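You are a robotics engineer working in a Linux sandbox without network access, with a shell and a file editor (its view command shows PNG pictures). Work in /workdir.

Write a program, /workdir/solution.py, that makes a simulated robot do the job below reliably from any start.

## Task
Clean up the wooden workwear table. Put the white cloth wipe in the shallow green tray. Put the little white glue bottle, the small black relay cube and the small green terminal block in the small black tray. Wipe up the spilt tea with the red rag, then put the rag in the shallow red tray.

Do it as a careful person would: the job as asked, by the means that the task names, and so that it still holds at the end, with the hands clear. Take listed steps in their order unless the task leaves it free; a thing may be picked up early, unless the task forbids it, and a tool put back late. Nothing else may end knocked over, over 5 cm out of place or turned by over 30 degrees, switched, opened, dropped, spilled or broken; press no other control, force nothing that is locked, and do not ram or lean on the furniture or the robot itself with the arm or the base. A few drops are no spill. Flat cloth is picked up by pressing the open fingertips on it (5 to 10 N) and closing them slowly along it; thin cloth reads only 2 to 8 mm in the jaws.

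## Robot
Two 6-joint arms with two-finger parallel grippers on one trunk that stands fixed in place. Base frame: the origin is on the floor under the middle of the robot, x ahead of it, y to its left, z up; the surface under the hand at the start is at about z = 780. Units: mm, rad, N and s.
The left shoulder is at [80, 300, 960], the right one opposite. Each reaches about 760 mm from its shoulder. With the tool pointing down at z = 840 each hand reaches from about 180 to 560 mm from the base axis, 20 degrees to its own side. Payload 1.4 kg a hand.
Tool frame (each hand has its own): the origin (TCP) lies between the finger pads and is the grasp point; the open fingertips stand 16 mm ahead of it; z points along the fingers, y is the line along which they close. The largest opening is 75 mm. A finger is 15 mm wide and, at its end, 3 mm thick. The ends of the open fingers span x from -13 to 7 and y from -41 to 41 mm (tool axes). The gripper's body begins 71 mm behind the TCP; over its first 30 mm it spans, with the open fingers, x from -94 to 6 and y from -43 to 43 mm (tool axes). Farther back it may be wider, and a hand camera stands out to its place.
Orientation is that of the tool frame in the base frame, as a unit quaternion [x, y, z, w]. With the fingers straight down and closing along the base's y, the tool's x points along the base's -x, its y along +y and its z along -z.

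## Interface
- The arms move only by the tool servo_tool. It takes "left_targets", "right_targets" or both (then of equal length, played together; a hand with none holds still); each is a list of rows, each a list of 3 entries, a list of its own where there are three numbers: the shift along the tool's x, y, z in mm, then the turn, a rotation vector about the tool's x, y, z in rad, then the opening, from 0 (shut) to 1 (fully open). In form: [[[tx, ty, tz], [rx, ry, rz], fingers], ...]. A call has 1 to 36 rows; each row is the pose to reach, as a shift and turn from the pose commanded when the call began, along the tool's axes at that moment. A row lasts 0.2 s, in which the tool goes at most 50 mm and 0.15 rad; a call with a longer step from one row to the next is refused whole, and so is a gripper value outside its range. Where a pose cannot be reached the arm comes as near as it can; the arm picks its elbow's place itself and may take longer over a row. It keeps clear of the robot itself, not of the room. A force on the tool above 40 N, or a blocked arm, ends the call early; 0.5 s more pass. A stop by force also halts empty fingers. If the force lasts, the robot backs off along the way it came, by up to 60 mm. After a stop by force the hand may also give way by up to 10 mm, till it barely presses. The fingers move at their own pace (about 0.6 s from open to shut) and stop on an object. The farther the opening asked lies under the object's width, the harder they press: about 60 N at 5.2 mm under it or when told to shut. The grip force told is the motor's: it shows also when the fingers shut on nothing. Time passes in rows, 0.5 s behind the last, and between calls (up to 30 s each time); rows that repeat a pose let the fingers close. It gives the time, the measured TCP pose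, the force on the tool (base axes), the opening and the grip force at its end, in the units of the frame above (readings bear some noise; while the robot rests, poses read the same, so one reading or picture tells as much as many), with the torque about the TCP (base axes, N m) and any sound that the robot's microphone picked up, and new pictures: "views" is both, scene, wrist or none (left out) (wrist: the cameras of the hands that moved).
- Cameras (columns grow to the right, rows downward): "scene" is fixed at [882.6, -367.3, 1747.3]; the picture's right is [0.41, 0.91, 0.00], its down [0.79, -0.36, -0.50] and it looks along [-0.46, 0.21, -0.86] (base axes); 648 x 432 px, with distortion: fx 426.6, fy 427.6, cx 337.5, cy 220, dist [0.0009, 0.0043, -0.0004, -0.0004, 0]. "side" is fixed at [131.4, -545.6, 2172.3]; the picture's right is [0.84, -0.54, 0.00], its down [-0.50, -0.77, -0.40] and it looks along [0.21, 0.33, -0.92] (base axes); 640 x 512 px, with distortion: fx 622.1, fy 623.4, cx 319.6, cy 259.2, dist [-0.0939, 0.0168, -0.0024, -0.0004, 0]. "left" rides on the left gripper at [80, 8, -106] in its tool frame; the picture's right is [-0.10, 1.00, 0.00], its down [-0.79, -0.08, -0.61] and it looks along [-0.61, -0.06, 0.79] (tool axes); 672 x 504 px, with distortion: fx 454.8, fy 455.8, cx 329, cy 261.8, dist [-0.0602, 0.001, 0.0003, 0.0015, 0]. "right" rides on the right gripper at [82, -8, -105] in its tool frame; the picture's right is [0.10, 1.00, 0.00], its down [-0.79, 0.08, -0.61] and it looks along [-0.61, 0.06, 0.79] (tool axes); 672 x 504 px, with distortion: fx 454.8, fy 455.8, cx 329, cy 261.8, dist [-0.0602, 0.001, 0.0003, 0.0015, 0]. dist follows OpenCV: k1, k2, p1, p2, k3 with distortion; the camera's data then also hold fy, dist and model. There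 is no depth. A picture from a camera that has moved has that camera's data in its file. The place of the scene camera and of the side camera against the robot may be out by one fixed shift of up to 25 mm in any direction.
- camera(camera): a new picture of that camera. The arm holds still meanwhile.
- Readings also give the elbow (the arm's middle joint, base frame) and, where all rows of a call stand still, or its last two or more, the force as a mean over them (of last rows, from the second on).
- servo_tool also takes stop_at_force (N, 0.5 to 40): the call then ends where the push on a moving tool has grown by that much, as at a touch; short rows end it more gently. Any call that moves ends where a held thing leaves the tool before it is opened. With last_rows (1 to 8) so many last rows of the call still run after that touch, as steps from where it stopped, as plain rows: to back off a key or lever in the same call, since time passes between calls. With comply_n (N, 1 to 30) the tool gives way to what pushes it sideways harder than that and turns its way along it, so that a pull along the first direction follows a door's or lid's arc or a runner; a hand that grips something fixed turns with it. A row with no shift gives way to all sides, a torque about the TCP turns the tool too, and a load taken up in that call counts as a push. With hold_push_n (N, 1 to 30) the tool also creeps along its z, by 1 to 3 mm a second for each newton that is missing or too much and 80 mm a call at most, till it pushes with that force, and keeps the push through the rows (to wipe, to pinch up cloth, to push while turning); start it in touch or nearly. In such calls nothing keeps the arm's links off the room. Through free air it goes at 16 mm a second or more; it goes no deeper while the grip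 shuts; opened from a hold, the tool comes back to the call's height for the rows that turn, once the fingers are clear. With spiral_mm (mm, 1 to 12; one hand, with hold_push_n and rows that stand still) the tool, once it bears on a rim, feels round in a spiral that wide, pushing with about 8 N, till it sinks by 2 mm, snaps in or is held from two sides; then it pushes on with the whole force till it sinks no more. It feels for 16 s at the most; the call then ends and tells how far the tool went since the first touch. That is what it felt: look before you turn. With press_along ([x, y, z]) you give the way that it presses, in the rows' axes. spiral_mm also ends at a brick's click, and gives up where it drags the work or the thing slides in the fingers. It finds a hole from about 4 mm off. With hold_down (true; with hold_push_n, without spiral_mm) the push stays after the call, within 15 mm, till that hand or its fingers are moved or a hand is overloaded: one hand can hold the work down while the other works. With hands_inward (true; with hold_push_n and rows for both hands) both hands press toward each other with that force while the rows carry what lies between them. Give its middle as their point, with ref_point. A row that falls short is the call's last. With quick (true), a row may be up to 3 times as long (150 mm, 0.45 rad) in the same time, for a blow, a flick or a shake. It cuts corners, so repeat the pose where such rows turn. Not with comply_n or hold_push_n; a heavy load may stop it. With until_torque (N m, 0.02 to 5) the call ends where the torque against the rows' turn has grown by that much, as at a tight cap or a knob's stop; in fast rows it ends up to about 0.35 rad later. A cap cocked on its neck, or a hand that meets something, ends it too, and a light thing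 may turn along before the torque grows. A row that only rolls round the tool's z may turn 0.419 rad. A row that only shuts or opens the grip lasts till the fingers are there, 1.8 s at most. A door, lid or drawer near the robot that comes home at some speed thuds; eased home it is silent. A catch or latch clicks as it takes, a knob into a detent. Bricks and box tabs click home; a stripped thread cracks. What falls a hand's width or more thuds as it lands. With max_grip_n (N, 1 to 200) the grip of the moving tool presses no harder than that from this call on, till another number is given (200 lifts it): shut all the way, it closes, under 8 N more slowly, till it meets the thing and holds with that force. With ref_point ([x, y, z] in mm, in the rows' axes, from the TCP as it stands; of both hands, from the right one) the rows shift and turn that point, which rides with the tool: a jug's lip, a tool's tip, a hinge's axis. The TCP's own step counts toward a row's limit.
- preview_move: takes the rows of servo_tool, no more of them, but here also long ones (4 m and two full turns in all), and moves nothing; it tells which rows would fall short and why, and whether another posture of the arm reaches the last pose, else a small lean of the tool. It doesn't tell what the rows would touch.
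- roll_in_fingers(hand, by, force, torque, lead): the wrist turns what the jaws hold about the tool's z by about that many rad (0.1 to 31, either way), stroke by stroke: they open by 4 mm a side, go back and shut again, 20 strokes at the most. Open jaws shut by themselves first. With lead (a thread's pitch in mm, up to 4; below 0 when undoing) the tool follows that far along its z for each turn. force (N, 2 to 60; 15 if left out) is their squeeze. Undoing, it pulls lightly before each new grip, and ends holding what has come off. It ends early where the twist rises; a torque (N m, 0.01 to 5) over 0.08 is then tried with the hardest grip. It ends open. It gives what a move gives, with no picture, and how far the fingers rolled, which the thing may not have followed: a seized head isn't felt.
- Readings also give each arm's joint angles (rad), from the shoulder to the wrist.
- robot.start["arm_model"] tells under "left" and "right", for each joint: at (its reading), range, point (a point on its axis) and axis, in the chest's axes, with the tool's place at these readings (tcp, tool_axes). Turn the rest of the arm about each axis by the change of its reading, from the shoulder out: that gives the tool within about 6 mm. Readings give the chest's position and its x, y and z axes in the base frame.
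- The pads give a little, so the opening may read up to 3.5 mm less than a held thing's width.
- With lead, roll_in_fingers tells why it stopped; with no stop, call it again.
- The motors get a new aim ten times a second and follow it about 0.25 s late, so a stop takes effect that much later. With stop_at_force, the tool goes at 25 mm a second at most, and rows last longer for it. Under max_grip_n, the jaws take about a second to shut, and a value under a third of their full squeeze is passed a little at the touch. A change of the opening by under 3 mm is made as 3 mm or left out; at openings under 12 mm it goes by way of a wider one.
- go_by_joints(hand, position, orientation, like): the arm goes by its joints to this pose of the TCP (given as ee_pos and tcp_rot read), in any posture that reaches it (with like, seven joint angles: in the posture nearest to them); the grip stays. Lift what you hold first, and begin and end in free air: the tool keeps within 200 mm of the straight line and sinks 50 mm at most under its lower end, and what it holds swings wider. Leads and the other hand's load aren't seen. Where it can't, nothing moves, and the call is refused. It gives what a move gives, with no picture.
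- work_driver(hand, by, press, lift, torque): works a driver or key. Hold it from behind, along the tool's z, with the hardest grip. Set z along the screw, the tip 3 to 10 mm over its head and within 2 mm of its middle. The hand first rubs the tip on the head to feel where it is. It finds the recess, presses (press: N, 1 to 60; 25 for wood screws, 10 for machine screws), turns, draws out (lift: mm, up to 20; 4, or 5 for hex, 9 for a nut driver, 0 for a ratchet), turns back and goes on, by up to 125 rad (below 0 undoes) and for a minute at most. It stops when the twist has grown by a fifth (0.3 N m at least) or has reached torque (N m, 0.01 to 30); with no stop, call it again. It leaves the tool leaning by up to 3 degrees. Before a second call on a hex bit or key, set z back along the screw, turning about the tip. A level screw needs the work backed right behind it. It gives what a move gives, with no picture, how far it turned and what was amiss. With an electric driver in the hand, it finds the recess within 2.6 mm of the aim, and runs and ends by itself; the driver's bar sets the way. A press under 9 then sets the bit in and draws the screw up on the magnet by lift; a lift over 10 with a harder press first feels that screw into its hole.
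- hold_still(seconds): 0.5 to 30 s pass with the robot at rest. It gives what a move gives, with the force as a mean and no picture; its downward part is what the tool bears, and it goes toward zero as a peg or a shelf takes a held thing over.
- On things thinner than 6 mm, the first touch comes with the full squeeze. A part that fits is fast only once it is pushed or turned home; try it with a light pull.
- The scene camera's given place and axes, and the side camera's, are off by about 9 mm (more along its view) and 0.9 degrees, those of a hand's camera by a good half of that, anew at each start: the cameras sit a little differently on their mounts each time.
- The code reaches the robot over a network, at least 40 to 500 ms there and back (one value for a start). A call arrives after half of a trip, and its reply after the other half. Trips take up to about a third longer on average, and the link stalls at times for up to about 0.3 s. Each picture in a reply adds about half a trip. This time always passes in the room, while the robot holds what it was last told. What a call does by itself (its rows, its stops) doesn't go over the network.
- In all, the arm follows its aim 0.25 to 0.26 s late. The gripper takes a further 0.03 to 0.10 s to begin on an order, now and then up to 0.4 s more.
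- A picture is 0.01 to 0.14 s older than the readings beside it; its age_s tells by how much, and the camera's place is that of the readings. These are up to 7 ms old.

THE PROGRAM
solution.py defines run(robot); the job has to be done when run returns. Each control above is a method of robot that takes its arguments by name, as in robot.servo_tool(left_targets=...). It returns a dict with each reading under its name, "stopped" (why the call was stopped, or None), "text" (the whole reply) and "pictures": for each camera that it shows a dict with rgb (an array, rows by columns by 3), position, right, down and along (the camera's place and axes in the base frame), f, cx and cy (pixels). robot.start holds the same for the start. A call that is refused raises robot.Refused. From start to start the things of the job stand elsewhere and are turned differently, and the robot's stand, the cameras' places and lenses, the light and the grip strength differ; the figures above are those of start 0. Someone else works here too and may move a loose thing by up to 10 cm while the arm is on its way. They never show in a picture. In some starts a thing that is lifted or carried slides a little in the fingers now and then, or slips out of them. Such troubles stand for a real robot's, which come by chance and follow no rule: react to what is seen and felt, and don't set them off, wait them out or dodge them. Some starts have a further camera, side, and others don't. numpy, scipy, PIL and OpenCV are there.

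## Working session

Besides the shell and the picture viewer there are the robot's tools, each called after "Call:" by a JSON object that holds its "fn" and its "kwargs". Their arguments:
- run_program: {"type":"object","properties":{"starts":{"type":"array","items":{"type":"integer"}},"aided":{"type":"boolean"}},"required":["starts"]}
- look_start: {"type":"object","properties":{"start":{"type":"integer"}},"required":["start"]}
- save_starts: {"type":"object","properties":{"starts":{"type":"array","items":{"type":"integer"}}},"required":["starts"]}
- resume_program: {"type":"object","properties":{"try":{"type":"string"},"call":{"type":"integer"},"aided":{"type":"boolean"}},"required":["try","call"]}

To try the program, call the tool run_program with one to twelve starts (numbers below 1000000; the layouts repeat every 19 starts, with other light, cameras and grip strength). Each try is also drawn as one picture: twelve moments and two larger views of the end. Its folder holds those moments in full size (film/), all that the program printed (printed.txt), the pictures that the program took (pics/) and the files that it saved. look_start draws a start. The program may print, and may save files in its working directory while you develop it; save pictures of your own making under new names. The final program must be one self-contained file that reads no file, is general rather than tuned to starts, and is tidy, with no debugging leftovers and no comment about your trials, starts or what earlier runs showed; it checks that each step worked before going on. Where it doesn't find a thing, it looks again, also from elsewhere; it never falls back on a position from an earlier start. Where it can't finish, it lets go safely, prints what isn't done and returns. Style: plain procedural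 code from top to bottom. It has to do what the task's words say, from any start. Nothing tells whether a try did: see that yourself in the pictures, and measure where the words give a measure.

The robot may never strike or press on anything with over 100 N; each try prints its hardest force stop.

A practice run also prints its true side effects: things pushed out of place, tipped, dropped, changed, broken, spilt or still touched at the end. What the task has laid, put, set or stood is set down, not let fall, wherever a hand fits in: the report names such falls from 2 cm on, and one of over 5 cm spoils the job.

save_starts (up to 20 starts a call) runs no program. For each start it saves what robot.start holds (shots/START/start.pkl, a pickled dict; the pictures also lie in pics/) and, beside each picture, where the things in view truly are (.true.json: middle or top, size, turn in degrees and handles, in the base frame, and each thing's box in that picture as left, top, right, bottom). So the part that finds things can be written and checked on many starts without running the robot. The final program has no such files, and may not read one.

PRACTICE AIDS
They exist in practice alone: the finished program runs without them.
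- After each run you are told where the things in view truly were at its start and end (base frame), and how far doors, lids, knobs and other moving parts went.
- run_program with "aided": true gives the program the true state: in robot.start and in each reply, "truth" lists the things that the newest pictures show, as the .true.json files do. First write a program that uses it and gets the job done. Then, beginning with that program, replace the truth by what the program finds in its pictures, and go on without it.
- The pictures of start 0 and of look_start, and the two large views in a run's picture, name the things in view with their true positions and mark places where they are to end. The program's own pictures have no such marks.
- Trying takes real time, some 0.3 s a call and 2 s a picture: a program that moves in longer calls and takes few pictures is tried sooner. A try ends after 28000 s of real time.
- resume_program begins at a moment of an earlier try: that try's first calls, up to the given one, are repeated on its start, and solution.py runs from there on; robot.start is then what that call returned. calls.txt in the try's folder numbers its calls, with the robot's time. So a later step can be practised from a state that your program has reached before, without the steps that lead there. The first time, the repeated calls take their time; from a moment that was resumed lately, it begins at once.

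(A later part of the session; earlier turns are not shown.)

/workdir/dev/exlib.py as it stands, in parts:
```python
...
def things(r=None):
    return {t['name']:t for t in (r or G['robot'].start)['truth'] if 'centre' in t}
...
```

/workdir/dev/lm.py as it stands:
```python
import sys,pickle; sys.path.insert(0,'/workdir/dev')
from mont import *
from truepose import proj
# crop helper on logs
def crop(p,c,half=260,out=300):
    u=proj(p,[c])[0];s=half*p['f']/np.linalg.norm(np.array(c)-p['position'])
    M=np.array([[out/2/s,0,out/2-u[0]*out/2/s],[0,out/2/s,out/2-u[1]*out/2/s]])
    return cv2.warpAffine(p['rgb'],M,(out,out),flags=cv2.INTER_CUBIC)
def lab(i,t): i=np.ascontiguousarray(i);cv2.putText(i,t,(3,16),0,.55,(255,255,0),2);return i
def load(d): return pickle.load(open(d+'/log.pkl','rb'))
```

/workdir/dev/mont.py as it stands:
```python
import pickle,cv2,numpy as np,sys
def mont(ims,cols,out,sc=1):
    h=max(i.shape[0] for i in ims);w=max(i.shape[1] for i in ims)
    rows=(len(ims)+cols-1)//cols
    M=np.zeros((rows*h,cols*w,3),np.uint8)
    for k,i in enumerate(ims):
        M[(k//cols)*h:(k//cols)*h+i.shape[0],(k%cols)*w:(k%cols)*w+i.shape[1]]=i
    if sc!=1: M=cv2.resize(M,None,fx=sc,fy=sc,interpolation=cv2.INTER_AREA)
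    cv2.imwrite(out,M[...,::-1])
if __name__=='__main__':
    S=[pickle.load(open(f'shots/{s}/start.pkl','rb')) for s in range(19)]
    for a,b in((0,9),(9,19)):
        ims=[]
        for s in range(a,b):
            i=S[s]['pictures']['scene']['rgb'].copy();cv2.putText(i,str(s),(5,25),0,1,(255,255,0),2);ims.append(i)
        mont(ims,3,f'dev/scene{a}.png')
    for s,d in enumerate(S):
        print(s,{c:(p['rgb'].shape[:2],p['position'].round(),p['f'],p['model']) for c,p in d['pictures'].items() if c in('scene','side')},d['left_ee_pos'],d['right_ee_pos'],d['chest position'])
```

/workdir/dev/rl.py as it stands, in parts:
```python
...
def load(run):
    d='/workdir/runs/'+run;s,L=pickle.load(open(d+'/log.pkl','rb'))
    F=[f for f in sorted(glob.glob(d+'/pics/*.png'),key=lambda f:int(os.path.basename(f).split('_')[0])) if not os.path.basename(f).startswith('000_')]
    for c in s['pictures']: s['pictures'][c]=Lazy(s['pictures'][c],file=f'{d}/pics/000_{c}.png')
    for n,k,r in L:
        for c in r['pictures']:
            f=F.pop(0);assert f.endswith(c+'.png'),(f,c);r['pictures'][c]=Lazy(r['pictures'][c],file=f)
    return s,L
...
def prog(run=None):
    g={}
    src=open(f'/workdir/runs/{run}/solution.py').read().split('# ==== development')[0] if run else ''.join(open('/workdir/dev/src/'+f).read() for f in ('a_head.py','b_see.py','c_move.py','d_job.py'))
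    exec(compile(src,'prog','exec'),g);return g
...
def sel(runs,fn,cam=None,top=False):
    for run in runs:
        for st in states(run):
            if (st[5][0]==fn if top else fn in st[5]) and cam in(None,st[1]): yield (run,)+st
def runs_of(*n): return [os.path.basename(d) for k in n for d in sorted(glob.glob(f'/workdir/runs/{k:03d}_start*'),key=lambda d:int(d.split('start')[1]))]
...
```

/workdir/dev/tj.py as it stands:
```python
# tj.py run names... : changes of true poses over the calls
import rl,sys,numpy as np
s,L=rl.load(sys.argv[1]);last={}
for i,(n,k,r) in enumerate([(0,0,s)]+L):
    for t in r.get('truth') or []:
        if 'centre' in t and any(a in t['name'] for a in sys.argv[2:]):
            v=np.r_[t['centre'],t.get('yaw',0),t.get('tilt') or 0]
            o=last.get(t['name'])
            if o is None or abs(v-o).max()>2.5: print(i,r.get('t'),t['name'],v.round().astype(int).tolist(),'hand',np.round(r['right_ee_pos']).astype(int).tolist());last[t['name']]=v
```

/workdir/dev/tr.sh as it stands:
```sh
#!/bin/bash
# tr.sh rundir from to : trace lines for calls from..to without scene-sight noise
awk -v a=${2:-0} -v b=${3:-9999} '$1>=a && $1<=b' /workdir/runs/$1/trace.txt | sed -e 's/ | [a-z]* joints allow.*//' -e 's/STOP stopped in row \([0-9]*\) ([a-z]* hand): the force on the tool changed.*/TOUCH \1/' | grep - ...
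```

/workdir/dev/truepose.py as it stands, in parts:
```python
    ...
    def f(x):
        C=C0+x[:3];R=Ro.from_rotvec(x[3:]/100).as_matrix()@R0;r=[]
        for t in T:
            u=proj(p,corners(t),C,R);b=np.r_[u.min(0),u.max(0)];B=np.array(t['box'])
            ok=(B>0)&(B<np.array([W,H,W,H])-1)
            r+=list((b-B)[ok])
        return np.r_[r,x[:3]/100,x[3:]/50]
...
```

```bash
cd /workdir/dev; grep -h "max_grip_n=200" ../runs/00[89]_*/trace.txt | sed -e 's/  */ /g' | awk '{print}' | cut -c1-200 | sed -e 's/d\[0 0 0\]//' | head -70
```

```text
 22 42.2 . r n13  o0 => [ 414.2 -347.7 802.8] R[88.2 -4.8 -3.2] F[0.1 0.7 0.2] g4.3/0.3 max_grip_n=200 hold_push_n=7 STOP stopped in row 11 (right hand): the held thing left the tool; the comm
 39 75.9 . r n13  o0 => [ 427.9 -352.9 800.1] R[88.3 -3.8 -3.3] F[0.1 0.6 9.5] g3.2/60.0 max_grip_n=200 hold_push_n=7
266 373.7 . l n13  o0 => [447.6 232. 795. ] R[-11. 1. -2.] F[ 0.6 0.8 10.6] g2.2/59.9 max_grip_n=200 hold_push_n=7
 17 35.2 . r n13  o0 => [ 399.7 -280.6 795.6] R[90. -0.1 -0.9] F[-1.1 0.6 10.3] g4.2/5.4 max_grip_n=200 hold_push_n=7
301 415.3 . l n13  o0 => [456.8 295.6 796.1] R[ 7.8 -1.1 0.1] F[0.8 0.6 9.3] g2.3/54.0 max_grip_n=200 hold_push_n=7
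343 503.3 . l n13  o0 => [396.4 57.9 804.9] R[-73.3 -1. -1.5] F[-0.8 -0.4 11. ] g8.0/21.5 max_grip_n=200 hold_push_n=7
367 551.4 . l n13  o0 => [393.3 58.2 805.7] R[-73.1 -1.3 -1.5] F[-3. -0.4 10.6] g4.9/10.1 max_grip_n=200 hold_push_n=7
392 599.1 . l n13  o0 => [395.5 57.7 809. ] R[-72.7 -1.1 -2. ] F[ 0.4 -0.7 10. ] g5.3/12.8 max_grip_n=200 hold_push_n=7
415 654.8 . l n13  o0 => [395.1 57. 804.6] R[-73.3 -0.8 -2. ] F[ 0.2 -0.2 9.1] g8.0/20.3 max_grip_n=200 hold_push_n=7
439 698.3 . l n13  o0 => [392.4 56.4 807.8] R[-73.4 -1. -2.6] F[ 1. -2.2 9.9] g6.1/53.6 max_grip_n=200 hold_push_n=7
463 755.9 . l n13  o0 => [398.2 58. 803.2] R[-73.4 -1.2 -1.1] F[ 0.8 -0.1 8.7] g8.0/27.5 max_grip_n=200 hold_push_n=7
487 808.3 . l n13  o0 => [397.7 58.1 801.9] R[-73.3 -0.7 -1.1] F[-3.1 1.3 9.3] g4.6/53.9 max_grip_n=200 hold_push_n=7
 17 37.0 . r n13  o0 => [ 400.8 -284.9 796.3] R[90.2 -0.2 -0.9] F[-2.1 1. 10.9] g7.6/21.5 max_grip_n=200 hold_push_n=7
366 481.2 . l n13  o0 => [448. 291.5 795.6] R[-4.8 2.2 1.8] F[0.3 1. 9.7] g2.4/6.6 max_grip_n=200 hold_push_n=7
 17 34.2 . r n13  o0 => [ 406.8 -283.8 796. ] R[ 92.4 -11.2 0.1] F[-3.9 -0.1 9.2] g3.6/14.5 max_grip_n=200 hold_push_n=7
190 280.2 . l n13  o0 => [453.8 292.9 795.3] R[-8.1 1.4 0.2] F[ 0. 0.5 10.3] g2.1/55.4 max_grip_n=200 hold_push_n=7
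230 363.6 . l n13  o0 => [394.4 69.9 802.9] R[-90.2 0.7 2.5] F[ 0.7 -1.8 10. ] g8.1/35.1 max_grip_n=200 hold_push_n=7
 16 41.0 . r n13  o0 => [ 408.6 -281.1 798.4] R[91.5 -2. -2.6] F[-3.6 -0.2 10.2] g5.9/7.0 max_grip_n=200 hold_push_n=7
161 308.9 . l n13  o0 => [453.3 292.8 795. ] R[ 7.4 1.5 -1.5] F[-0.9 1. 8.8] g5.9/18.9 max_grip_n=200 hold_push_n=7
 17 34.8 . r n13  o0 => [ 399.2 -236. 794.2] R[91.9 1.8 0.8] F[-2.4 -0.1 9.6] g7.3/23.2 max_grip_n=200 hold_push_n=7
353 512.6 . l n13  o0 => [446.9 339.9 795.4] R[ 8.5 2.8 -0.3] F[-1.2 -0.3 9.8] g7.3/20.2 max_grip_n=200 hold_push_n=7
 17 38.4 . r n13  o0 => [ 348. -284.2 797.2] R[89.2 -2.4 0.1] F[-2.2 0.2 10.4] g3.6/8.0 max_grip_n=200 hold_push_n=7
142 231.6 . l n13  o0 => [395.7 287.3 795.7] R[-11.1 -0.2 -0.6] F[ 2.3 -0.3 10.5] g3.8/10.0 max_grip_n=200 hold_push_n=7
 17 40.1 . r n13  o0 => [ 407. -285.8 795.8] R[90.4 -2.6 2.3] F[-2.5 0.4 10.1] g2.9/57.9 max_grip_n=200 hold_push_n=7
370 469.9 . l n13  o0 => [453.3 291.3 795. ] R[ 9.2 0.9 -1.6] F[ 1.7 0.1 10.2] g2.3/57.5 max_grip_n=200 hold_push_n=7
412 565.5 . l n13  o0 => [359.1 40.9 805.5] R[-67.2 1.2 -1.4] F[ 0.6 -1.8 10.9] g8.1/42.1 max_grip_n=200 hold_push_n=7
436 612.9 . l n13  o0 => [359.4 43.1 802.4] R[-67.5 0.8 -1.1] F[ 1.2 -1.3 10.3] g3.5/58.2 max_grip_n=200 hold_push_n=7
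460 663.9 . l n13  o0 => [358.1 41.8 803.9] R[-67. 0.9 -1.8] F[ 0.2 -0.9 10.2] g6.7/31.1 max_grip_n=200 hold_push_n=7
484 715.6 . l n13  o0 => [360.9 41.8 803.5] R[-67.6 1.1 -1.5] F[ 0.9 -3.4 10.1] g7.0/33.8 max_grip_n=200 hold_push_n=7
508 762.2 . l n13  o0 => [362.3 42.1 801.6] R[-67.3 1.2 -0.6] F[ 1.9 -2.2 10.5] g6.1/28.5 max_grip_n=200 hold_push_n=7
532 808.6 . l n13  o0 => [354.3 40.1 802. ] R[-67.5 1. -2.7] F[-2.1 -1.5 10.1] g6.4/28.3 max_grip_n=200 hold_push_n=7
556 850.9 . l n13  o0 => [359.2 41.9 804.3] R[-67. 1.4 -1.4] F[-0.4 -0.2 10.1] g4.1/58.3 max_grip_n=200 hold_push_n=7
 20 42.2 . r n13  o0 => [ 405.5 -230.6 796.9] R[88.6 -0.3 -3.2] F[-3.9 -0.4 10.2] g6.2/19.8 max_grip_n=200 hold_push_n=7
 45 93.4 . r n13  o0 => [448.2 -55.2 801.6] R[87. 1.1 -2.3] F[-4. -2. 9.7] g4.8/12.9 max_grip_n=200 hold_push_n=7
159 268.3 . l n13  o0 => [448.5 348.7 796.5] R[10.1 -0.6 -1.2] F[ 1.6 0.5 10. ] g6.4/13.7 max_grip_n=200 hold_push_n=7
 19 38.4 . r n13  o0 => [ 359. -280.7 795.1] R[88.9 2.2 -2.7] F[-1.5 0.5 9.5] g3.3/50.3 max_grip_n=200 hold_push_n=7
132 209.3 . l n13  o0 => [398.7 300.3 796.3] R[ 7. -1.4 -0.8] F[ 1.8 0.7 10. ] g6.3/8.3 max_grip_n=200 hold_push_n=7
 20 50.3 . r n13  o0 => [ 452.4 -287. 799.3] R[89.2 -1.9 -0.6] F[ 1.3 -0.1 0.5] g7.5/9.7 max_grip_n=200 hold_push_n=7 STOP stopped in row 10 (right hand): the held thing left the tool; the com
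 36 83.2 . r n13  o0 => [ 410.8 -286.7 796.5] R[ 5.5 -0.3 -1. ] F[-1.7 -0.1 9.9] g4.4/12.7 max_grip_n=200 hold_push_n=7
148 263.9 . l n13  o0 => [502.9 284.8 795.8] R[-5. 3.2 2.1] F[1.7 0.3 9.7] g2.6/60.4 max_grip_n=200 hold_push_n=7
 19 47.2 . r n13  o0 => [ 353.2 -230.9 797. ] R[93.5 -2.7 1.2] F[-1.5 0.8 9.9] g3.4/10.5 max_grip_n=200 hold_push_n=7
132 223.6 . l n13  o0 => [404.7 347.9 798.2] R[ 8.9 -2.6 -0. ] F[-1.8 -0.3 10.4] g2.2/52.9 max_grip_n=200 hold_push_n=7
 19 36.9 . r n13  o0 => [ 404.2 -281.6 797. ] R[84.8 -1.7 2.2] F[1.4 0.2 0.4] g4.6/3.1 max_grip_n=200 hold_push_n=7 STOP stopped in row 11 (right hand): the held thing left the tool; the comma
 35 61.7 . r n13  o0 => [ 403.9 -281.9 802. ] R[-3. -3.3 0.5] F[1.4 0.6 0.3] g13.2/0.5 max_grip_n=200 hold_push_n=7 STOP stopped in row 9 (right hand): the held thing left the tool; the comman
 50 90.1 . r n13  o0 => [ 402.2 -281.6 795.6] R[79.9 -1.2 2.1] F[-2.6 0. 9.3] g4.8/15.2 max_grip_n=200 hold_push_n=7
172 274.4 . l n13  o0 => [448.2 287.3 798.6] R[ 5.2 -5.1 1.7] F[1.5 0.4 9.5] g6.5/23.7 max_grip_n=200 hold_push_n=7
 19 46.7 . r n13  o0 => [ 410.4 -279. 796.7] R[87.5 -3.5 1.8] F[ 0. 0.8 10.9] g2.9/53.1 max_grip_n=200 hold_push_n=7
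131 201.9 . l n13  o0 => [448.8 299.3 797.9] R[ 8.8 -4.5 -2.2] F[1.2 1.7 9.9] g2.1/52.8 max_grip_n=200 hold_push_n=7
 42 67.8 . r n13  o0 => [ 399.8 -236.4 795.9] R[89.1 2. -2. ] F[-0.3 0. 10.3] g7.0/34.4 max_grip_n=200 hold_push_n=7
155 248.3 . l n13  o0 => [445.4 340.9 795.3] R[ 6.2 2.3 -1.8] F[-2.6 -0.6 10.1] g6.4/30.9 max_grip_n=200 hold_push_n=7
 19 41.9 . r n13  o0 => [ 399.8 -284.5 796.2] R[90.6 -0.3 -1.1] F[-1.2 0.1 11.1] g7.2/23.9 max_grip_n=200 hold_push_n=7
158 232.9 . l n13  o0 => [449.3 291. 795.8] R[-5.2 2.1 1.8] F[ 1. 0.3 10.5] g2.0/49.6 max_grip_n=200 hold_push_n=7
 19 42.0 . r n13  o0 => [ 398.2 -235.7 794.2] R[92.7 1.6 0.7] F[-0.7 0.8 10.5] g7.6/19.7 max_grip_n=200 hold_push_n=7
154 233.7 . l n13  o0 => [446.9 339.5 795.5] R[ 8.7 2.6 -0.2] F[0.9 1.1 9.8] g7.3/21.2 max_grip_n=200 hold_push_n=7
 18 43.4 . r n13  o0 => [ 399.6 -281.7 798.2] R[92.2 -0.5 -4.4] F[-3.6 0.4 11.1] g6.0/20.6 max_grip_n=200 hold_push_n=7
224 396.8 . l n13  o0 => [452.7 292.5 795.2] R[6.6 0.8 1.3] F[ 0.7 0.3 10.1] g6.4/20.7 max_grip_n=200 hold_push_n=7
```

```bash
cd /workdir/dev; cat > t19.py <<'E'
# touch_down steps at the tray: dz, Fz, true foot height, true shift; final error vs belief
import rl,re,sys,numpy as np
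np.set_printoptions(precision=0,suppress=True)
num=lambda s:np.array([float(x) for x in re.findall(r'-?\d+\.?\d*',s)])
N={'glue bottle':'glue bottle','relay':'relay','terminal block':'four-way terminal block'}
for run in rl.runs_of(*map(int,sys.argv[1:])):
    s,G=rl.load(run);T=lambda i:{t['name']:t for t in G[i-1][2].get('truth') or [] if 'centre' in t}
    L=re.sub(' +',' ',open(f'/workdir/runs/{run}/trace.txt').read()).split('\n');name=None;inset=False
    for i,l in enumerate(L):
        m=re.search(r'put_part ([a-z ]+) \d',l)
        if m: name=m[1];inset=False
        if 'set_part' in l: inset=True
        if 'touch_down right' in l and inset:
            inset=False;aim=num(re.search(r'\[([^\]]*)\]',l)[1]);c=int(l.split()[0]);j=i+1;out=''
            while ' . r' in L[j]:
                k=int(L[j].split()[0]);r=G[k-1][2];p=np.array(r['right_ee_pos']);q=np.array(G[k-2][2]['right_ee_pos'] if 'right_ee_pos' in G[k-2][2] else p)
                t=T(k).get(N[name]);out+=f" [{q[2]-p[2]:.0f} F{r['right_ft_force'][2]:.1f} h{t['foot_top_z'][0]-784 if t else -99:.0f}]";j+=1
            ab=num(L[j].split('->')[1])
            m=re.search(r'note +<([a-z ]*) \[([^\]]*)\]',L[j+1]);e=''
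            if m:
                k2=k+4;t=T(k2).get(N[name]) or T(k2+1).get(N[name]);tr=T(k2).get('black parts tray');tr0=T(c).get('black parts tray')
                rel=np.array(G[k+1][2]['right_ee_pos'])-p
                if t: e=f"true-noted {np.array(t['centre'])[:2]-num(m[2])[:2]} unwound {rel} tray moved {np.array(tr['centre'])[:2]-np.array(tr0['centre'])[:2] if tr and tr0 else ''}"
            print(run[9:],name[:5],out,'above',ab[0],e)
E
python3 t19.py 9
```

```text
2 glue   [31 F0.1 h14] [7 F2.4 h8] [7 F1.0 h0] [0 F1.6 h0] above 0.8 true-noted [-3.  0.] unwound [-1.  0.  1.] tray moved [0. 0.]
2 relay  [7 F1.4 h31] [10 F2.6 h21] [6 F2.4 h15] [6 F2.1 h9] [7 F1.4 h2] [2 F4.1 h0] [0 F4.6 h0] above 4.4 true-noted [-10.   0.] unwound [-6.  0.  9.] tray moved [3. 1.]
2 termi  [20 F2.1 h21] [0 F4.1 h21] [1 F5.0 h20] [1 F6.1 h19] above 24.6 
2 termi  [38 F2.3 h3] [3 F2.8 h0] [0 F2.6 h0] [0 F4.5 h0] above 6.8 true-noted [-10.  -3.] unwound [-4. -2.  2.] tray moved [-1. -1.]
6 glue   [17 F1.0 h18] [5 F1.1 h13] [10 F1.2 h3] [4 F0.9 h0] [0 F2.8 h-1] [0 F3.2 h-1] above 6.6 true-noted [-11.   4.] unwound [-7. -2.  0.] tray moved [0. 0.]
6 relay  [34 F0.5 h10] [6 F3.0 h5] [5 F3.2 h0] [0 F2.4 h0] above -0.5 true-noted [-2.  0.] unwound [-1.  0. -0.] tray moved [0. 0.]
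6 termi  [28 F1.3 h17] [-0 F2.8 h17] [1 F3.6 h16] [1 F3.8 h15] above 18.3 
6 termi  [28 F2.0 h17] [6 F2.1 h11] [7 F0.8 h5] [5 F2.2 h0] [0 F3.5 h0] above 0.8 true-noted [-10.   3.] unwound [-4. -1.  1.] tray moved [2. 1.]
9 glue   [2 F5.0 h0] [-1 F6.6 h1] [0 F7.3 h1] [0 F7.2 h2] above 44.5 
9 glue   [20 F3.8 h-1] [2 F3.2 h-1] [2 F4.6 h-1] [12 F2.3 h-2] [6 F6.0 h-2] [0 F6.8 h-2] [0 F7.3 h-2] [0 F7.7 h-2] above 7.9 true-noted [-57. -18.] unwound [-17.  -6.   4.] tray moved [-4.  0.]
9 relay  [30 F-0.4 h6] [3 F1.6 h3] [4 F1.0 h0] [1 F1.9 h0] [0 F4.3 h0] [0 F5.5 h0] above 8.4 true-noted [-19.  -8.] unwound [-12.  -2.   8.] tray moved [1. 0.]
9 termi  [8 F3.7 h26] [1 F4.9 h26] [-0 F6.0 h26] [-0 F7.8 h26] above 34.2 
9 termi  [11 F7.1 h25] [0 F8.4 h25] [-0 F8.6 h24] [0 F9.7 h24] above 34.2 
9 termi  [7 F7.0 h25] [-1 F7.4 h24] [0 F9.1 h24] [0 F11.0 h24] above 39.0 
9 termi  [42 F1.2 h-4] [1 F5.3 h-4] [1 F7.6 h-4] [2 F9.7 h-4] above 14.8 
10 glue   [20 F1.5 h21] [9 F2.1 h12] [4 F1.7 h8] [8 F1.8 h0] [0 F3.2 h0] [0 F4.7 h0] above 5.1 true-noted [-11.  -8.] unwound [-10.  -2.   5.] tray moved [0. 0.]
10 relay  [40 F3.5 h0] [0 F3.9 h0] [1 F3.5 h0] [0 F5.2 h0] above 9.2 true-noted [-11. -14.] unwound [-11.  -4.  -1.] tray moved [7. 3.]
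10 termi  [26 F1.2 h12] [2 F2.4 h10] [3 F2.4 h7] [4 F3.5 h4] [3 F3.9 h2] [2 F4.8 h0] [1 F6.9 h0] [0 F8.6 h0] above 1.9 true-noted [-20. -13.] unwound [-13.  -3.   9.] tray moved [0. 0.]
11 glue   [18 F0.0 h16] [2 F1.6 h15] [1 F2.1 h14] [8 F1.4 h6] [5 F1.8 h1] [2 F2.3 h0] [0 F3.1 h0] above 7.2 true-noted [-15.   1.] unwound [-9. -2.  9.] tray moved [0. 0.]
11 relay  [0 F0.1 h0] [-0 F0.6 h0] above 0.4 true-noted [-3. -2.] unwound [-2.  0. -3.] tray moved [0. 0.]
11 termi  [16 F1.6 h25] [7 F2.0 h18] [7 F2.1 h11] [8 F1.6 h4] [4 F2.2 h0] [-0 F3.1 h0] [-0 F5.5 h0] above 4.5 true-noted [-14.  -4.] unwound [-10.  -2.   8.] tray moved [0. 0.]
12 glue   [41 F1.0 h6] [2 F1.9 h5] [5 F2.4 h0] [0 F2.7 h0] above 1.0 true-noted [-2. -5.] unwound [-1. -1.  0.] tray moved [0. 0.]
12 relay  [34 F1.7 h11] [7 F0.6 h3] [4 F1.4 h0] [1 F3.1 h0] above 1.1 true-noted [-4. -8.] unwound [-6. -2.  0.] tray moved [0. 0.]
12 termi  [10 F1.5 h26] [8 F1.6 h17] [4 F2.0 h13] [9 F1.6 h4] [3 F1.4 h1] [1 F3.0 h0] [0 F5.0 h0] [0 F5.9 h0] above 9.0 true-noted [-14.  -7.] unwound [-13.  -3.   9.] tray moved [ 5. -1.]
13 glue   [27 F0.2 h12] [8 F-0.4 h3] [2 F0.3 h0] [1 F0.7 h0] above 5.5 true-noted [-12.  -1.] unwound [-6. -0.  3.] tray moved [0. 0.]
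13 relay  [31 F1.8 h11] [5 F0.8 h6] [6 F2.0 h0] [1 F3.0 h0] [0 F4.5 h0] above 1.7 true-noted [-11.  -2.] unwound [-8. -2.  1.] tray moved [0. 0.]
13 termi  [18 F2.9 h27] [6 F1.4 h21] [8 F1.3 h13] [5 F2.1 h8] [8 F1.6 h0] [0 F3.3 h0] above 1.4 true-noted [-9. -3.] unwound [-8. -2.  5.] tray moved [0. 0.]
14 glue   [31 F0.2 h11] [7 F1.4 h4] [4 F1.6 h0] [1 F2.2 h0] [0 F3.1 h0] above 2.8 true-noted [-14.  -4.] unwound [-8. -2.  1.] tray moved [1. 0.]
14 relay  [17 F1.4 h27] [8 F1.0 h19] [9 F1.3 h11] [7 F1.5 h4] [4 F1.8 h0] [0 F4.3 h0] [0 F5.5 h0] above 1.5 true-noted [-8. -0.] unwound [-9. -3.  7.] tray moved [1. 1.]
14 termi  [12 F2.3 h35] [6 F1.4 h28] [9 F0.7 h19] [5 F1.8 h14] [8 F2.8 h6] [6 F2.6 h0] [0 F2.5 h0] above -2.6 true-noted [-12.  -3.] unwound [-8. -3.  4.] tray moved [1. 0.]
15 glue   [28 F0.5 h18] [8 F0.8 h10] [7 F-0.6 h2] [3 F1.5 h0] [-0 F0.1 h0] above -1.6 true-noted [-12.  -4.] unwound [-2.  1.  4.] tray moved [0. 0.]
15 relay  [41 F1.5 h6] [6 F1.8 h0] [0 F2.6 h0] [0 F2.9 h0] above 3.4 true-noted [8. 1.] unwound [-6. -0. -2.] tray moved [0. 0.]
15 termi  [37 F1.0 h11] [3 F1.9 h8] [4 F2.3 h4] [2 F2.2 h2] [1 F4.4 h2] above 3.6 true-noted [-14.  -6.] unwound [-8. -0.  0.] tray moved [-12.  -7.]
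17 glue   [33 F2.9 h0] [0 F3.6 h0] [0 F4.3 h0] [0 F5.4 h0] above 16.3 true-noted [-3.  0.] unwound [-5. -1.  3.] tray moved [9. 2.]
17 relay  [16 F2.3 h35] [9 F0.7 h26] [6 F1.8 h20] [9 F0.8 h11] [4 F1.0 h7] [7 F1.6 h0] [0 F3.2 h0] above -2.5 true-noted [-12.   1.] unwound [-4. -1.  8.] tray moved [0. 1.]
17 termi  [34 F-0.2 h3] [3 F1.8 h0] [0 F1.6 h0] [-0 F2.8 h0] above 6.3 true-noted [-5. -3.] unwound [-5. -1.  3.] tray moved [2. 0.]
```

```bash
cd /workdir/dev; for r in 2 6; do n=$(grep -n "put_part *terminal block 0" ../runs/009_start$r/trace.txt | head -1 | cut -d: -f2 | awk '{print $1}'); ./tr.sh 009_start$r $((n+9)) $((n+42)) 170 | grep -v "survey\|settle\|!!\|note\|check_place\|  *-> [0-9.]*$\|park\|find\|rise\|recover\|view scene" | head -42; python3 tj.py 009_start$r bottle relay block black | awk -v a=$((n+12)) -v b=$((n+26)) '($1>=a && $1<=b)'; echo; done
```

```text
110 164.8 . r n6 d[ 0.5 2.1 22.2] o75 => [ 616.4 -338. 800.9] R[22.5 40.9 1. ] F[-7.7 0.8 0.8] g74.8/0.1 
111 167.2 . r n5 d[0 0 0] o28 => [ 619. -338.3 802.2] R[22.8 41.4 0.3] F[-1.7 0.4 0.7] g28.4/0.1 
112 168.7 . r n2 d[0 0 0] o0 => [ 619. -337.9 801.9] R[22.8 41.3 0.3] F[-3.1 0.1 1. ] g21.2/29.0 max_grip_n=30
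113 170.1 . r n4 d[-27.4 0.2 -31.2] o0 => [ 614.1 -337.3 825.8] R[22.1 39.8 1.2] F[ 0.4 -0.7 -1.8] g21.2/28.9 
114 171.1 . r n2 d[-14.6 -2.2 -10.8] o0 => [ 618.3 -338.6 843.5] R[22.5 41.1 0.4] F[ 0.5 -0.3 -2.6] g21.2/28.9 
114 171.1 set_part 
115 171.1 travel right [ 689.5 -193.7 871.8] R[22.6 45. 0. ] 
116 173.7 . r n8 d[-110.2 106.2 58.9] o0 => [ 693.1 -191.6 892.9] R[23.5 47.2 0.5] F[-3.5 -0.4 1. ] g21.2/28.7 
117 174.7 . r n2 d[25.3 -0.6 17.8] o0 => [ 689.2 -193.6 860.8] R[22.5 46. 0.7] F[3.2 0. 1.4] g21.2/29.0 
119 174.7 sight_again <view right> <black tray [ 723.5 -211.7 780. ] yaw 125 (0, 0)> -> (<seen <black tray [ 721.4 -208.9 780. ] yaw 126 (0, 0)> score 0.20>, 0.9)
119 174.7 -> <black tray [ 721.4 -208.9 780. ] yaw 126 (0, 0)>
120 176.2 . r n2 d[8.2 2.6 6.2] o0 => [ 687.5 -193.1 850.1] R[22.2 45.8 1.2] F[-10.6 -1.2 1.3] g21.2/29.0 
120 176.2 touch_down right [ 687. -191.6 805.8] R[22.6 45. 0. ] 
121 177.8 . r n5 d[26.1 1.1 25.5] o0 => [ 693.9 -190.8 830.1] R[22.8 47.8 0.4] F[-6.2 -0.8 2.1] g21.2/28.5 
122 178.8 . r n2 d[ 5.2 -0. 4.7] o0 => [ 697.3 -189.9 829.7] R[23.1 48.9 0. ] F[-0.3 0.2 4.1] g21.2/28.8 
123 179.8 . r n2 d[ 5.3 -0. 4.6] o0 => [ 700.7 -189.7 829.1] R[23.3 50.1 -0.3] F[ 0.2 -0.5 5. ] g21.2/28.8 
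124 180.8 . r n2 d[5.4 0. 4.5] o0 => [ 703.5 -189. 828.2] R[23.7 51. -0.8] F[-0.4 -0.2 6.1] g21.2/29.3 
124 180.8 -> (24.6, 35.6)
125 182.8 . r n7 d[-58.3 -0.7 -47.2] o0 => [ 693.4 -191.1 865.9] R[22.2 45.9 1.1] F[-6.4 -0.5 -0.8] g21.2/28.3 
126 184.2 . r n4 d[-33.8 -1.5 -18.7] o0 => [ 700.1 -189.7 883.9] R[23. 49.1 -0.1] F[11.7 1.4 0.3] g21.2/28.8 
127 185.2 . r n2 d[-16.8 -0.7 -10.1] o0 => [ 703.2 -188. 904.3] R[23.7 51.4 -0.9] F[ 5.1 0.3 -0.8] g21.2/28.8 
127 185.2 put_part terminal block 1 
127 185.2 travel right [ 256.6 -437.7 1005. ] R[-35. -0. 0.] 
128 189.8 . r n20 d[ 240.9 -56.2 -458.6] o0 => [ 260.6 -440.6 1005.3] R[-33.9 1.5 2. ] F[ 2.5 -1.1 0. ] g21.2/28.6 
129 189.8 -> <black tray [ 725.1 -210.1 780. ] yaw 123 (0, 0)>
129 189.8 set_part 
130 189.8 travel right [ 691.7 -191.3 871.8] R[22.7 45. 0. ] 
131 195.1 . r n20 d[-215.1 442. 157.2] o0 => [ 688. -194. 871.9] R[21.8 45.3 1. ] F[-13.9 -1.2 -1.5] g21.2/28.9 
132 195.8 . r n1 d[ 5.6 0.9 11.8] o0 => [ 693. -191.5 861.2] R[22.1 45.9 1.3] F[-6.7 -1.4 0.6] g21.2/29.1 
134 195.8 sight_again <view right> <black tray [ 725.1 -210.1 780. ] yaw 123 (0, 0)> -> (<seen <black tray [ 726.3 -205.5 780. ] yaw 125 (0, 0)> score 0.18>, 0.9)
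134 195.8 -> <black tray [ 726.3 -205.5 780. ] yaw 125 (0, 0)>
135 197.3 . r n2 d[8.6 3.5 9.3] o0 => [ 695.4 -189. 853.2] R[23. 47. 0.8] F[5.1 0. 1.4] g21.2/29.1 
136 198.1 . r n1 d[5. 2.3 1.4] o0 => [ 692.6 -187.4 849.6] R[23. 46.1 0.8] F[2.1 0.5 1.9] g21.2/28.8 
136 198.1 touch_down right [ 692.2 -187.8 805.8] R[22.7 45. 0. ] 
137 199.7 . r n5 d[27.7 -0.6 26. ] o0 => [ 690.4 -186.8 811.3] R[23. 45.4 1.1] F[-5.4 -1.2 2.3] g21.2/28.5 
138 200.7 . r n2 d[ 5. -0.1 4.9] o0 => [ 691.7 -187. 808.7] R[22.9 45.7 1. ] F[-0.2 0.8 2.8] g21.2/28.7 
139 201.7 . r n2 d[ 5. -0.1 4.9] o0 => [ 694.5 -186.1 808.6] R[23.2 46.5 0.6] F[1.7 0. 2.6] g21.2/28.8 
140 202.7 . r n2 d[ 5.1 -0. 4.8] o0 => [ 698.5 -185. 808.4] R[23.5 47.6 0.2] F[-1.7 -1.5 4.5] g21.2/28.6 
140 202.7 -> (6.8, 17.8)
140 202.7 TRUTH before let_go glue bottle [761.0, -234.0, 831.0] yaw 160.0 tilt 0 z [784.0, 879.0]
140 202.7 TRUTH before let_go black parts tray [730.0, -208.0, 800.0] yaw -58.0 tilt 0 z [780.0, 820.0]
140 202.7 TRUTH before let_go relay [745.0, -178.0, 797.0] yaw 39.0 tilt 0 z [784.0, 810.0]
113 170.1 four-way terminal block [616, -336, 812, 22, 2] hand [614, -337, 826]
114 171.1 four-way terminal block [621, -336, 829, 22, 0] hand [618, -339, 844]
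116 173.7 four-way terminal block [697, -190, 879, 23, 6] hand [693, -192, 893]
117 174.7 four-way terminal block [692, -193, 847, 22, 5] hand [689, -194, 861]
120 176.2 four-way terminal block [691, -193, 836, 22, 4] hand [688, -193, 850]
121 177.8 relay [729, -177, 797, 44, 0] hand [694, -191, 830]
121 177.8 four-way terminal block [698, -191, 817, 22, 7] hand [694, -191, 830]
122 178.8 relay [733, -177, 797, 44, 0] hand [697, -190, 830]
122 178.8 four-way terminal block [702, -191, 817, 22, 8] hand [697, -190, 830]
123 179.8 glue bottle [753, -234, 831, 162, 0] hand [701, -190, 829]
123 179.8 black parts tray [721, -209, 800, -56, 0] hand [701, -190, 829]
123 179.8 relay [737, -176, 797, 43, 0] hand [701, -190, 829]
123 179.8 four-way terminal block [705, -190, 816, 22, 9] hand [701, -190, 829]
124 180.8 black parts tray [724, -208, 800, -57, 0] hand [704, -189, 828]
124 180.8 relay [740, -176, 797, 42, 0] hand [704, -189, 828]
124 180.8 four-way terminal block [708, -189, 816, 22, 10] hand [704, -189, 828]
125 182.8 four-way terminal block [697, -191, 852, 22, 5] hand [693, -191, 866]
126 184.2 four-way terminal block [704, -190, 868, 22, 8] hand [700, -190, 884]
127 185.2 four-way terminal block [707, -188, 889, 22, 10] hand [703, -188, 904]

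104 159.5 sight_again <view right> <terminal block [ 533.8 -331.2 780. ] yaw 80 (0, 0)> -> (<seen <terminal block [ 534.4 -324.9 780. ] yaw 82 (0, 0)> score 0.96>, 0.7)
104 159.5 -> <terminal block [ 534.4 -324.9 780. ] yaw 82 (0, 0)>
105 161.6 . r n6 d[-6.3 -1.4 21.1] o75 => [ 534.8 -330.8 799.8] R[83.6 32.9 0.4] F[ 1.1 -0.8 3.3] g74.6/0.0 
106 164.2 . r n5 d[0 0 0] o28 => [ 538. -330.6 799. ] R[84.2 32.8 -0.7] F[ 2.9 -1.4 1. ] g29.7/0.1 
107 165.6 . r n2 d[0 0 0] o0 => [ 537.5 -330.3 799. ] R[84. 32.9 -0.4] F[-4.7 -0.3 1.5] g21.4/28.0 max_grip_n=30
108 167.0 . r n4 d[-23.9 -0.3 -36.9] o0 => [ 529.6 -329.2 826. ] R[82.2 33. 3.1] F[-2.6 -0.7 -1.7] g21.4/27.6 
109 168.0 . r n2 d[ -9.2 -7.2 -14.6] o0 => [ 538.3 -330.5 844.7] R[83.9 32.8 -0.9] F[ 7.6 -1.8 -0.4] g21.4/27.9 
109 168.0 set_part 
110 168.0 travel right [ 687.8 -164.8 872.9] R[13.1 45. 0. ] 
111 172.1 . r n16 d[-166.7 -129.9 76.6] o0 => [ 689.4 -163.7 891. ] R[13.2 46.4 3.8] F[3.1 0.5 1.9] g21.4/27.5 
112 172.9 . r n1 d[22. -1.9 18.3] o0 => [ 687.1 -163.7 861.1] R[12.4 44.5 4. ] F[-12.1 -2.3 0.2] g21.4/28.2 
114 172.9 sight_again <view right> <black tray [ 706.7 -149.1 780. ] yaw 103 (0, 0)> -> (<seen <black tray [ 709.9 -155.6 780. ] yaw 109 (0, 0)> score 0.19>, 0.9)
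114 172.9 -> <black tray [ 709.9 -155.6 780. ] yaw 109 (0, 0)>
115 174.4 . r n2 d[ 2.8 -11. 7. ] o0 => [ 690.3 -171.7 849.5] R[12.2 44.1 4.1] F[-1.2 -0.1 -0.1] g21.4/27.9 
116 175.2 . r n1 d[-4.3 -1.9 -1.7] o0 => [ 694.7 -173.2 853.6] R[12.4 45.2 3.9] F[8.6 2.4 0.7] g21.4/28.0 
116 175.2 touch_down right [ 692.7 -173.2 806.9] R[13.1 45. 0. ] 
117 176.8 . r n5 d[27.6 -1.3 24.7] o0 => [ 696. -173.8 826.1] R[12.9 45.9 3.6] F[-15.7 -2.5 1.3] g21.4/28.0 
118 177.8 . r n2 d[ 5. -0.3 4.9] o0 => [ 697.9 -173.3 826.4] R[12.9 46.4 3.7] F[-2.6 0.4 2.8] g21.4/27.3 
119 178.8 . r n2 d[ 5.1 -0.3 4.8] o0 => [ 702.3 -172.5 825.5] R[12.8 47.5 3.7] F[-5.1 -0.5 3.6] g21.4/28.2 
120 179.8 . r n2 d[ 5.2 -0.3 4.7] o0 => [ 706.2 -171.8 824.9] R[13.1 48.6 3.4] F[-0.8 -0.2 3.8] g21.4/28.4 
120 179.8 -> (18.3, 29.3)
121 181.9 . r n7 d[-56.3 3. -49.5] o0 => [ 694.5 -173.6 854.3] R[12.9 44.6 4.1] F[ 5.7 0.9 -2.1] g21.4/28.1 
122 183.3 . r n4 d[-40.4 0.9 -24.2] o0 => [ 706.7 -171.4 906.5] R[13. 50.1 3.7] F[12.4 2. 1. ] g21.4/27.9 
122 183.3 put_part terminal block 1 
122 183.3 travel right [ 256.6 -437.7 1005. ] R[-35. -0. 0.] 
123 188.1 . r n21 d[ 244.4 -129.1 -454.7] o0 => [ 258. -437. 1005.3] R[-33.2 0.7 3.4] F[ 3.5 -1.8 2.8] g21.4/28.1 
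124 188.1 -> <black tray [ 709. -155. 780.] yaw 101 (0, 0)>
124 188.1 set_part 
125 188.1 travel right [ 689.5 -170.3 872.9] R[12.6 45. 0. ] 
126 193.4 . r n21 d[-213.9 450.4 162.3] o0 => [ 686.9 -170.3 880.5] R[12.1 45. 3.8] F[5.8 0.3 1.8] g21.4/28.0 
127 194.2 . r n1 d[10.8 -1.5 14.4] o0 => [ 688.6 -170.4 861.5] R[12.1 44.7 3.9] F[2.8 0.4 2.5] g21.4/28.1 
129 194.2 sight_again <view right> <black tray [ 709. -155. 780.] yaw 101 (0, 0)> -> (<seen <black tray [ 710. -153.8 780. ] yaw 106 (0, 0)> score 0.26>, 0.9)
129 194.2 -> <black tray [ 710. -153.8 780. ] yaw 106 (0, 0)>
130 195.5 . r n1 d[ 1.8 -1.4 6.3] o0 => [ 686.9 -170.9 847.6] R[12.1 43.6 3.8] F[-9. -1.7 0.1] g21.4/28.0 
131 196.5 . r n2 d[-9.1 -0.7 -2.5] o0 => [ 694.3 -169.8 855.6] R[11.9 45.2 4.3] F[-8.2 -1.7 0.4] g21.4/27.9 
132 197.3 . r n1 d[ 1.7 -0.3 -1.9] o0 => [ 693.8 -169.9 855.4] R[11.9 45.1 4.3] F[ 6.7 0.8 -0.2] g21.4/27.9 
132 197.3 touch_down right [ 691.9 -170.7 806.9] R[12.6 45. 0. ] 
133 198.9 . r n5 d[27.4 -2.2 24.4] o0 => [ 692.6 -169.3 827.5] R[12.1 45. 4.2] F[4.3 0.6 2. ] g21.4/28.0 
134 199.9 . r n2 d[ 5. -0.4 4.9] o0 => [ 693.5 -170.1 821.4] R[12. 45.3 4.1] F[3.1 0.2 2.1] g21.4/28.2 
135 200.9 . r n2 d[ 5. -0.4 4.9] o0 => [ 693. -170. 814.8] R[12. 45.2 4.1] F[ 0.2 -0.2 0.8] g21.4/27.7 
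136 201.9 . r n2 d[ 5. -0.4 4.9] o0 => [ 694.1 -170. 809.9] R[12. 45.4 4.1] F[ 0.9 -0.1 2.2] g21.4/27.8 
137 202.9 . r n2 d[ 5. -0.4 4.9] o0 => [ 696.6 -169.3 809.5] R[12. 46.3 4.1] F[-6.4 -1.2 3.5] g21.4/28.4 
107 165.6 four-way terminal block [536, -328, 789, 82, 0] hand [538, -330, 799]
108 167.0 four-way terminal block [527, -326, 815, 82, 3] hand [530, -329, 826]
109 168.0 four-way terminal block [536, -328, 834, 82, 0] hand [538, -330, 845]
111 172.1 four-way terminal block [694, -159, 881, 12, 17] hand [689, -164, 891]
112 172.9 four-way terminal block [692, -160, 851, 11, 15] hand [687, -164, 861]
115 174.4 four-way terminal block [694, -165, 839, 11, 14] hand [690, -172, 850]
116 175.2 four-way terminal block [699, -167, 842, 12, 15] hand [695, -173, 854]
117 176.8 four-way terminal block [700, -167, 817, 12, 16] hand [696, -174, 826]
118 177.8 relay [729, -186, 797, 175, 0] hand [698, -173, 826]
119 178.8 relay [734, -185, 797, 174, 0] hand [702, -172, 826]
119 178.8 four-way terminal block [707, -166, 816, 12, 18] hand [702, -172, 826]
120 179.8 relay [738, -185, 797, 173, 0] hand [706, -172, 825]
120 179.8 four-way terminal block [711, -165, 816, 12, 19] hand [706, -172, 825]
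121 181.9 relay [734, -185, 797, 174, 0] hand [694, -174, 854]
121 181.9 four-way terminal block [698, -167, 843, 12, 15] hand [694, -174, 854]
```

```bash
cd /workdir/dev; cat > t20.py <<'E'
# relay in the tray: print centroid vs truth (relative to tray)
import rl,sys,numpy as np,cv2
from mont import mont
from lm import lab
np.set_printoptions(precision=0,suppress=True)
g=rl.prog();ims=[]
for run,i,cam,pic,w,T,stack in rl.sel(rl.runs_of(*map(int,sys.argv[1:])),'in_black_tray','right'):
    if 'relay' not in T or T['relay']['centre'][2]<796 or 'terminal block' in w.done or 'relay' in w.done: continue
    v=g['make_view'](w,cam,pic);f=g['sight'](w,v,'black tray')
    if not f: print(run,'no tray');continue
    v=g['nudged'](v,f.nudge);tray=f.thing
    rel=np.array(T['relay']['centre'])[:2]-np.array(T['black parts tray']['centre'])[:2]
    others=[p for o in g['PARTS'] if o in w.done for p in g['pieces_of'](w.things[o])]
    pixel=np.linalg.norm(tray.place-v.place)/v.lens[0,0]
    blind=v.hidden|~g['mouth_of'](v,tray,5)|g['grow'](g['silhouette'](v,others),5/pixel)
    m=v.masks['white']&~blind;m2=v.masks['print or brass']&~blind
    out=[]
    for mm in (m,m2):
        if mm.sum()>3:
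            p=g['to_level'](v,[np.median(g['pixels_of'](mm),axis=0)],810)[0,:2];out.append((round(mm.sum()*pixel**2),p-tray.place[:2]-rel))
    print(run,i,*out,'belief',w.things['relay'].place[:2]-w.things['black tray'].place[:2]-rel)
    u=g['to_pixels'](v,[tray.place+[0,0,30]])[0].astype(int)
    im=v.rgb.copy();im[m]=(0,255,255);im[m2&~m]=(255,0,255)
    ims.append(lab(np.hstack([cv2.getRectSubPix(x,(230,200),tuple(map(float,u))) for x in (v.rgb,im)]),run[4:]))
mont(ims,4,'m.png',.9)
E
python3 t20.py 8 9
```

```text
008_start0 221 (70, array([1., 1.])) (167, array([-13., -13.])) belief [ 6. -0.]
008_start1 230 (115, array([ 1., -0.])) (197, array([-0.,  5.])) belief [ 17. -10.]
008_start2 319 (111, array([-4., -1.])) (124, array([-4., -0.])) belief [ 1. -5.]
008_start3 99 (243, array([17., 80.])) (375, array([-2., 22.])) belief [3. 0.]
008_start5 118 (111, array([2., 1.])) (268, array([-11., -14.])) belief [6. 1.]
008_start6 310 (72, array([ 6., -1.])) (96, array([4., 1.])) belief [ 4. -5.]
008_start7 94 (58, array([-1.,  2.])) (103, array([ 1., -1.])) belief [ 7. 10.]
008_start8 324 (69, array([-1., -0.])) (80, array([-1., -0.])) belief [2. 2.]
009_start2 101 (93, array([-5.,  4.])) (102, array([-5.,  4.])) belief [ 8. -2.]
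009_start6 95 (65, array([6., 1.])) (81, array([4., 2.])) belief [4. 1.]
009_start9 111 (191, array([-4.,  1.])) (270, array([-9., -1.])) belief [11.  1.]
009_start10 114 (71, array([-0.,  2.])) (141, array([-7.,  4.])) belief [12.  8.]
009_start11 89 (104, array([-2., -2.])) (146, array([ 1., -3.])) belief [-4.  1.]
009_start12 104 (120, array([2., 1.])) (130, array([2., 1.])) belief [3. 4.]
009_start13 89 (107, array([5., 0.])) (217, array([  1., -11.])) belief [ 3. -5.]
009_start14 122 (36, array([-12.,  -9.])) (40, array([-12.,  -9.])) belief [11.  3.]
009_start15 89 (24, array([-0.,  5.])) (26, array([-0.,  5.])) belief [-10.  -6.]
009_start17 114 (406, array([40., 28.])) (428, array([38., 27.])) belief [16. 10.]
```

View /workdir/dev/m.png

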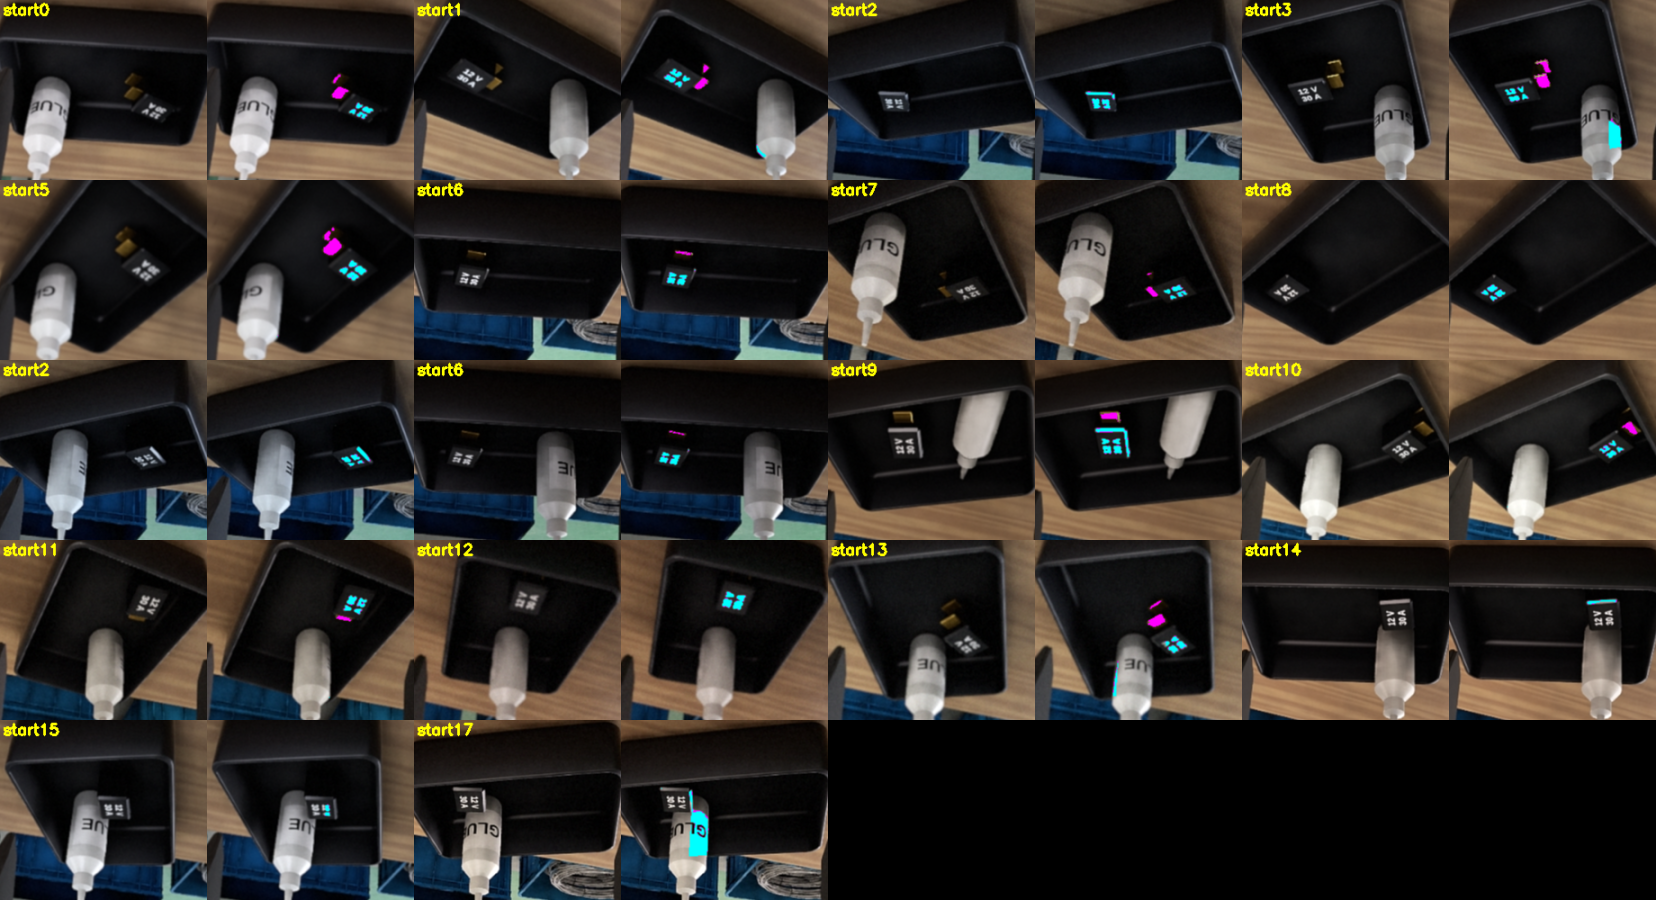

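```bash
cd /workdir/dev; cat > t21.py <<'E'
# jumps of things at rest that no hand was near
import rl,sys,numpy as np
for run in rl.runs_of(*map(int,sys.argv[1:])):
    try: s,L=rl.load(run)
    except Exception as e: print(run,'x');continue
    last={};H=[]
    for i,(n,k,r) in enumerate([(0,0,s)]+L):
        if 'right_ee_pos' in r: H.append((i,np.array([r['left_ee_pos'],r['right_ee_pos']])))
        for t in r.get('truth') or []:
            if 'centre' not in t: continue
            v=np.array(t['centre']);o=last.get(t['name'])
            if o is not None and np.linalg.norm(v-o[1])>12:
                d=min(np.linalg.norm(h-o[1],axis=1).min() for j,h in H if j>=o[0])
                if d>55 and o[1][2]<835 and abs(v[2]-o[1][2])<3: print(run,o[0],i,r.get('t'),t['name'],o[1],v,'hand dist',round(d))
            last[t['name']]=(i,v)
E
python3 t21.py 6 7 8 9
```

```text
008_start1 258 259 356.0 relay [ 630. -124.  797.] [ 618. -128.  797.] hand dist 62
008_start1 271 272 371.5 relay [ 618. -128.  797.] [ 603. -133.  797.] hand dist 63
008_start3 103 104 168.1 four-way terminal block [ 598. -384.  789.] [ 631. -335.  789.] hand dist 71
008_start3 105 106 170.2 four-way terminal block [ 632. -332.  789.] [ 642. -318.  789.] hand dist 145
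009_start9 75 76 135.2 black parts tray [ 658. -183.  800.] [ 644. -186.  800.] hand dist 66
009_start14 125 126 201.7 four-way terminal block [ 559. -299.  789.] [ 519. -339.  789.] hand dist 73
```

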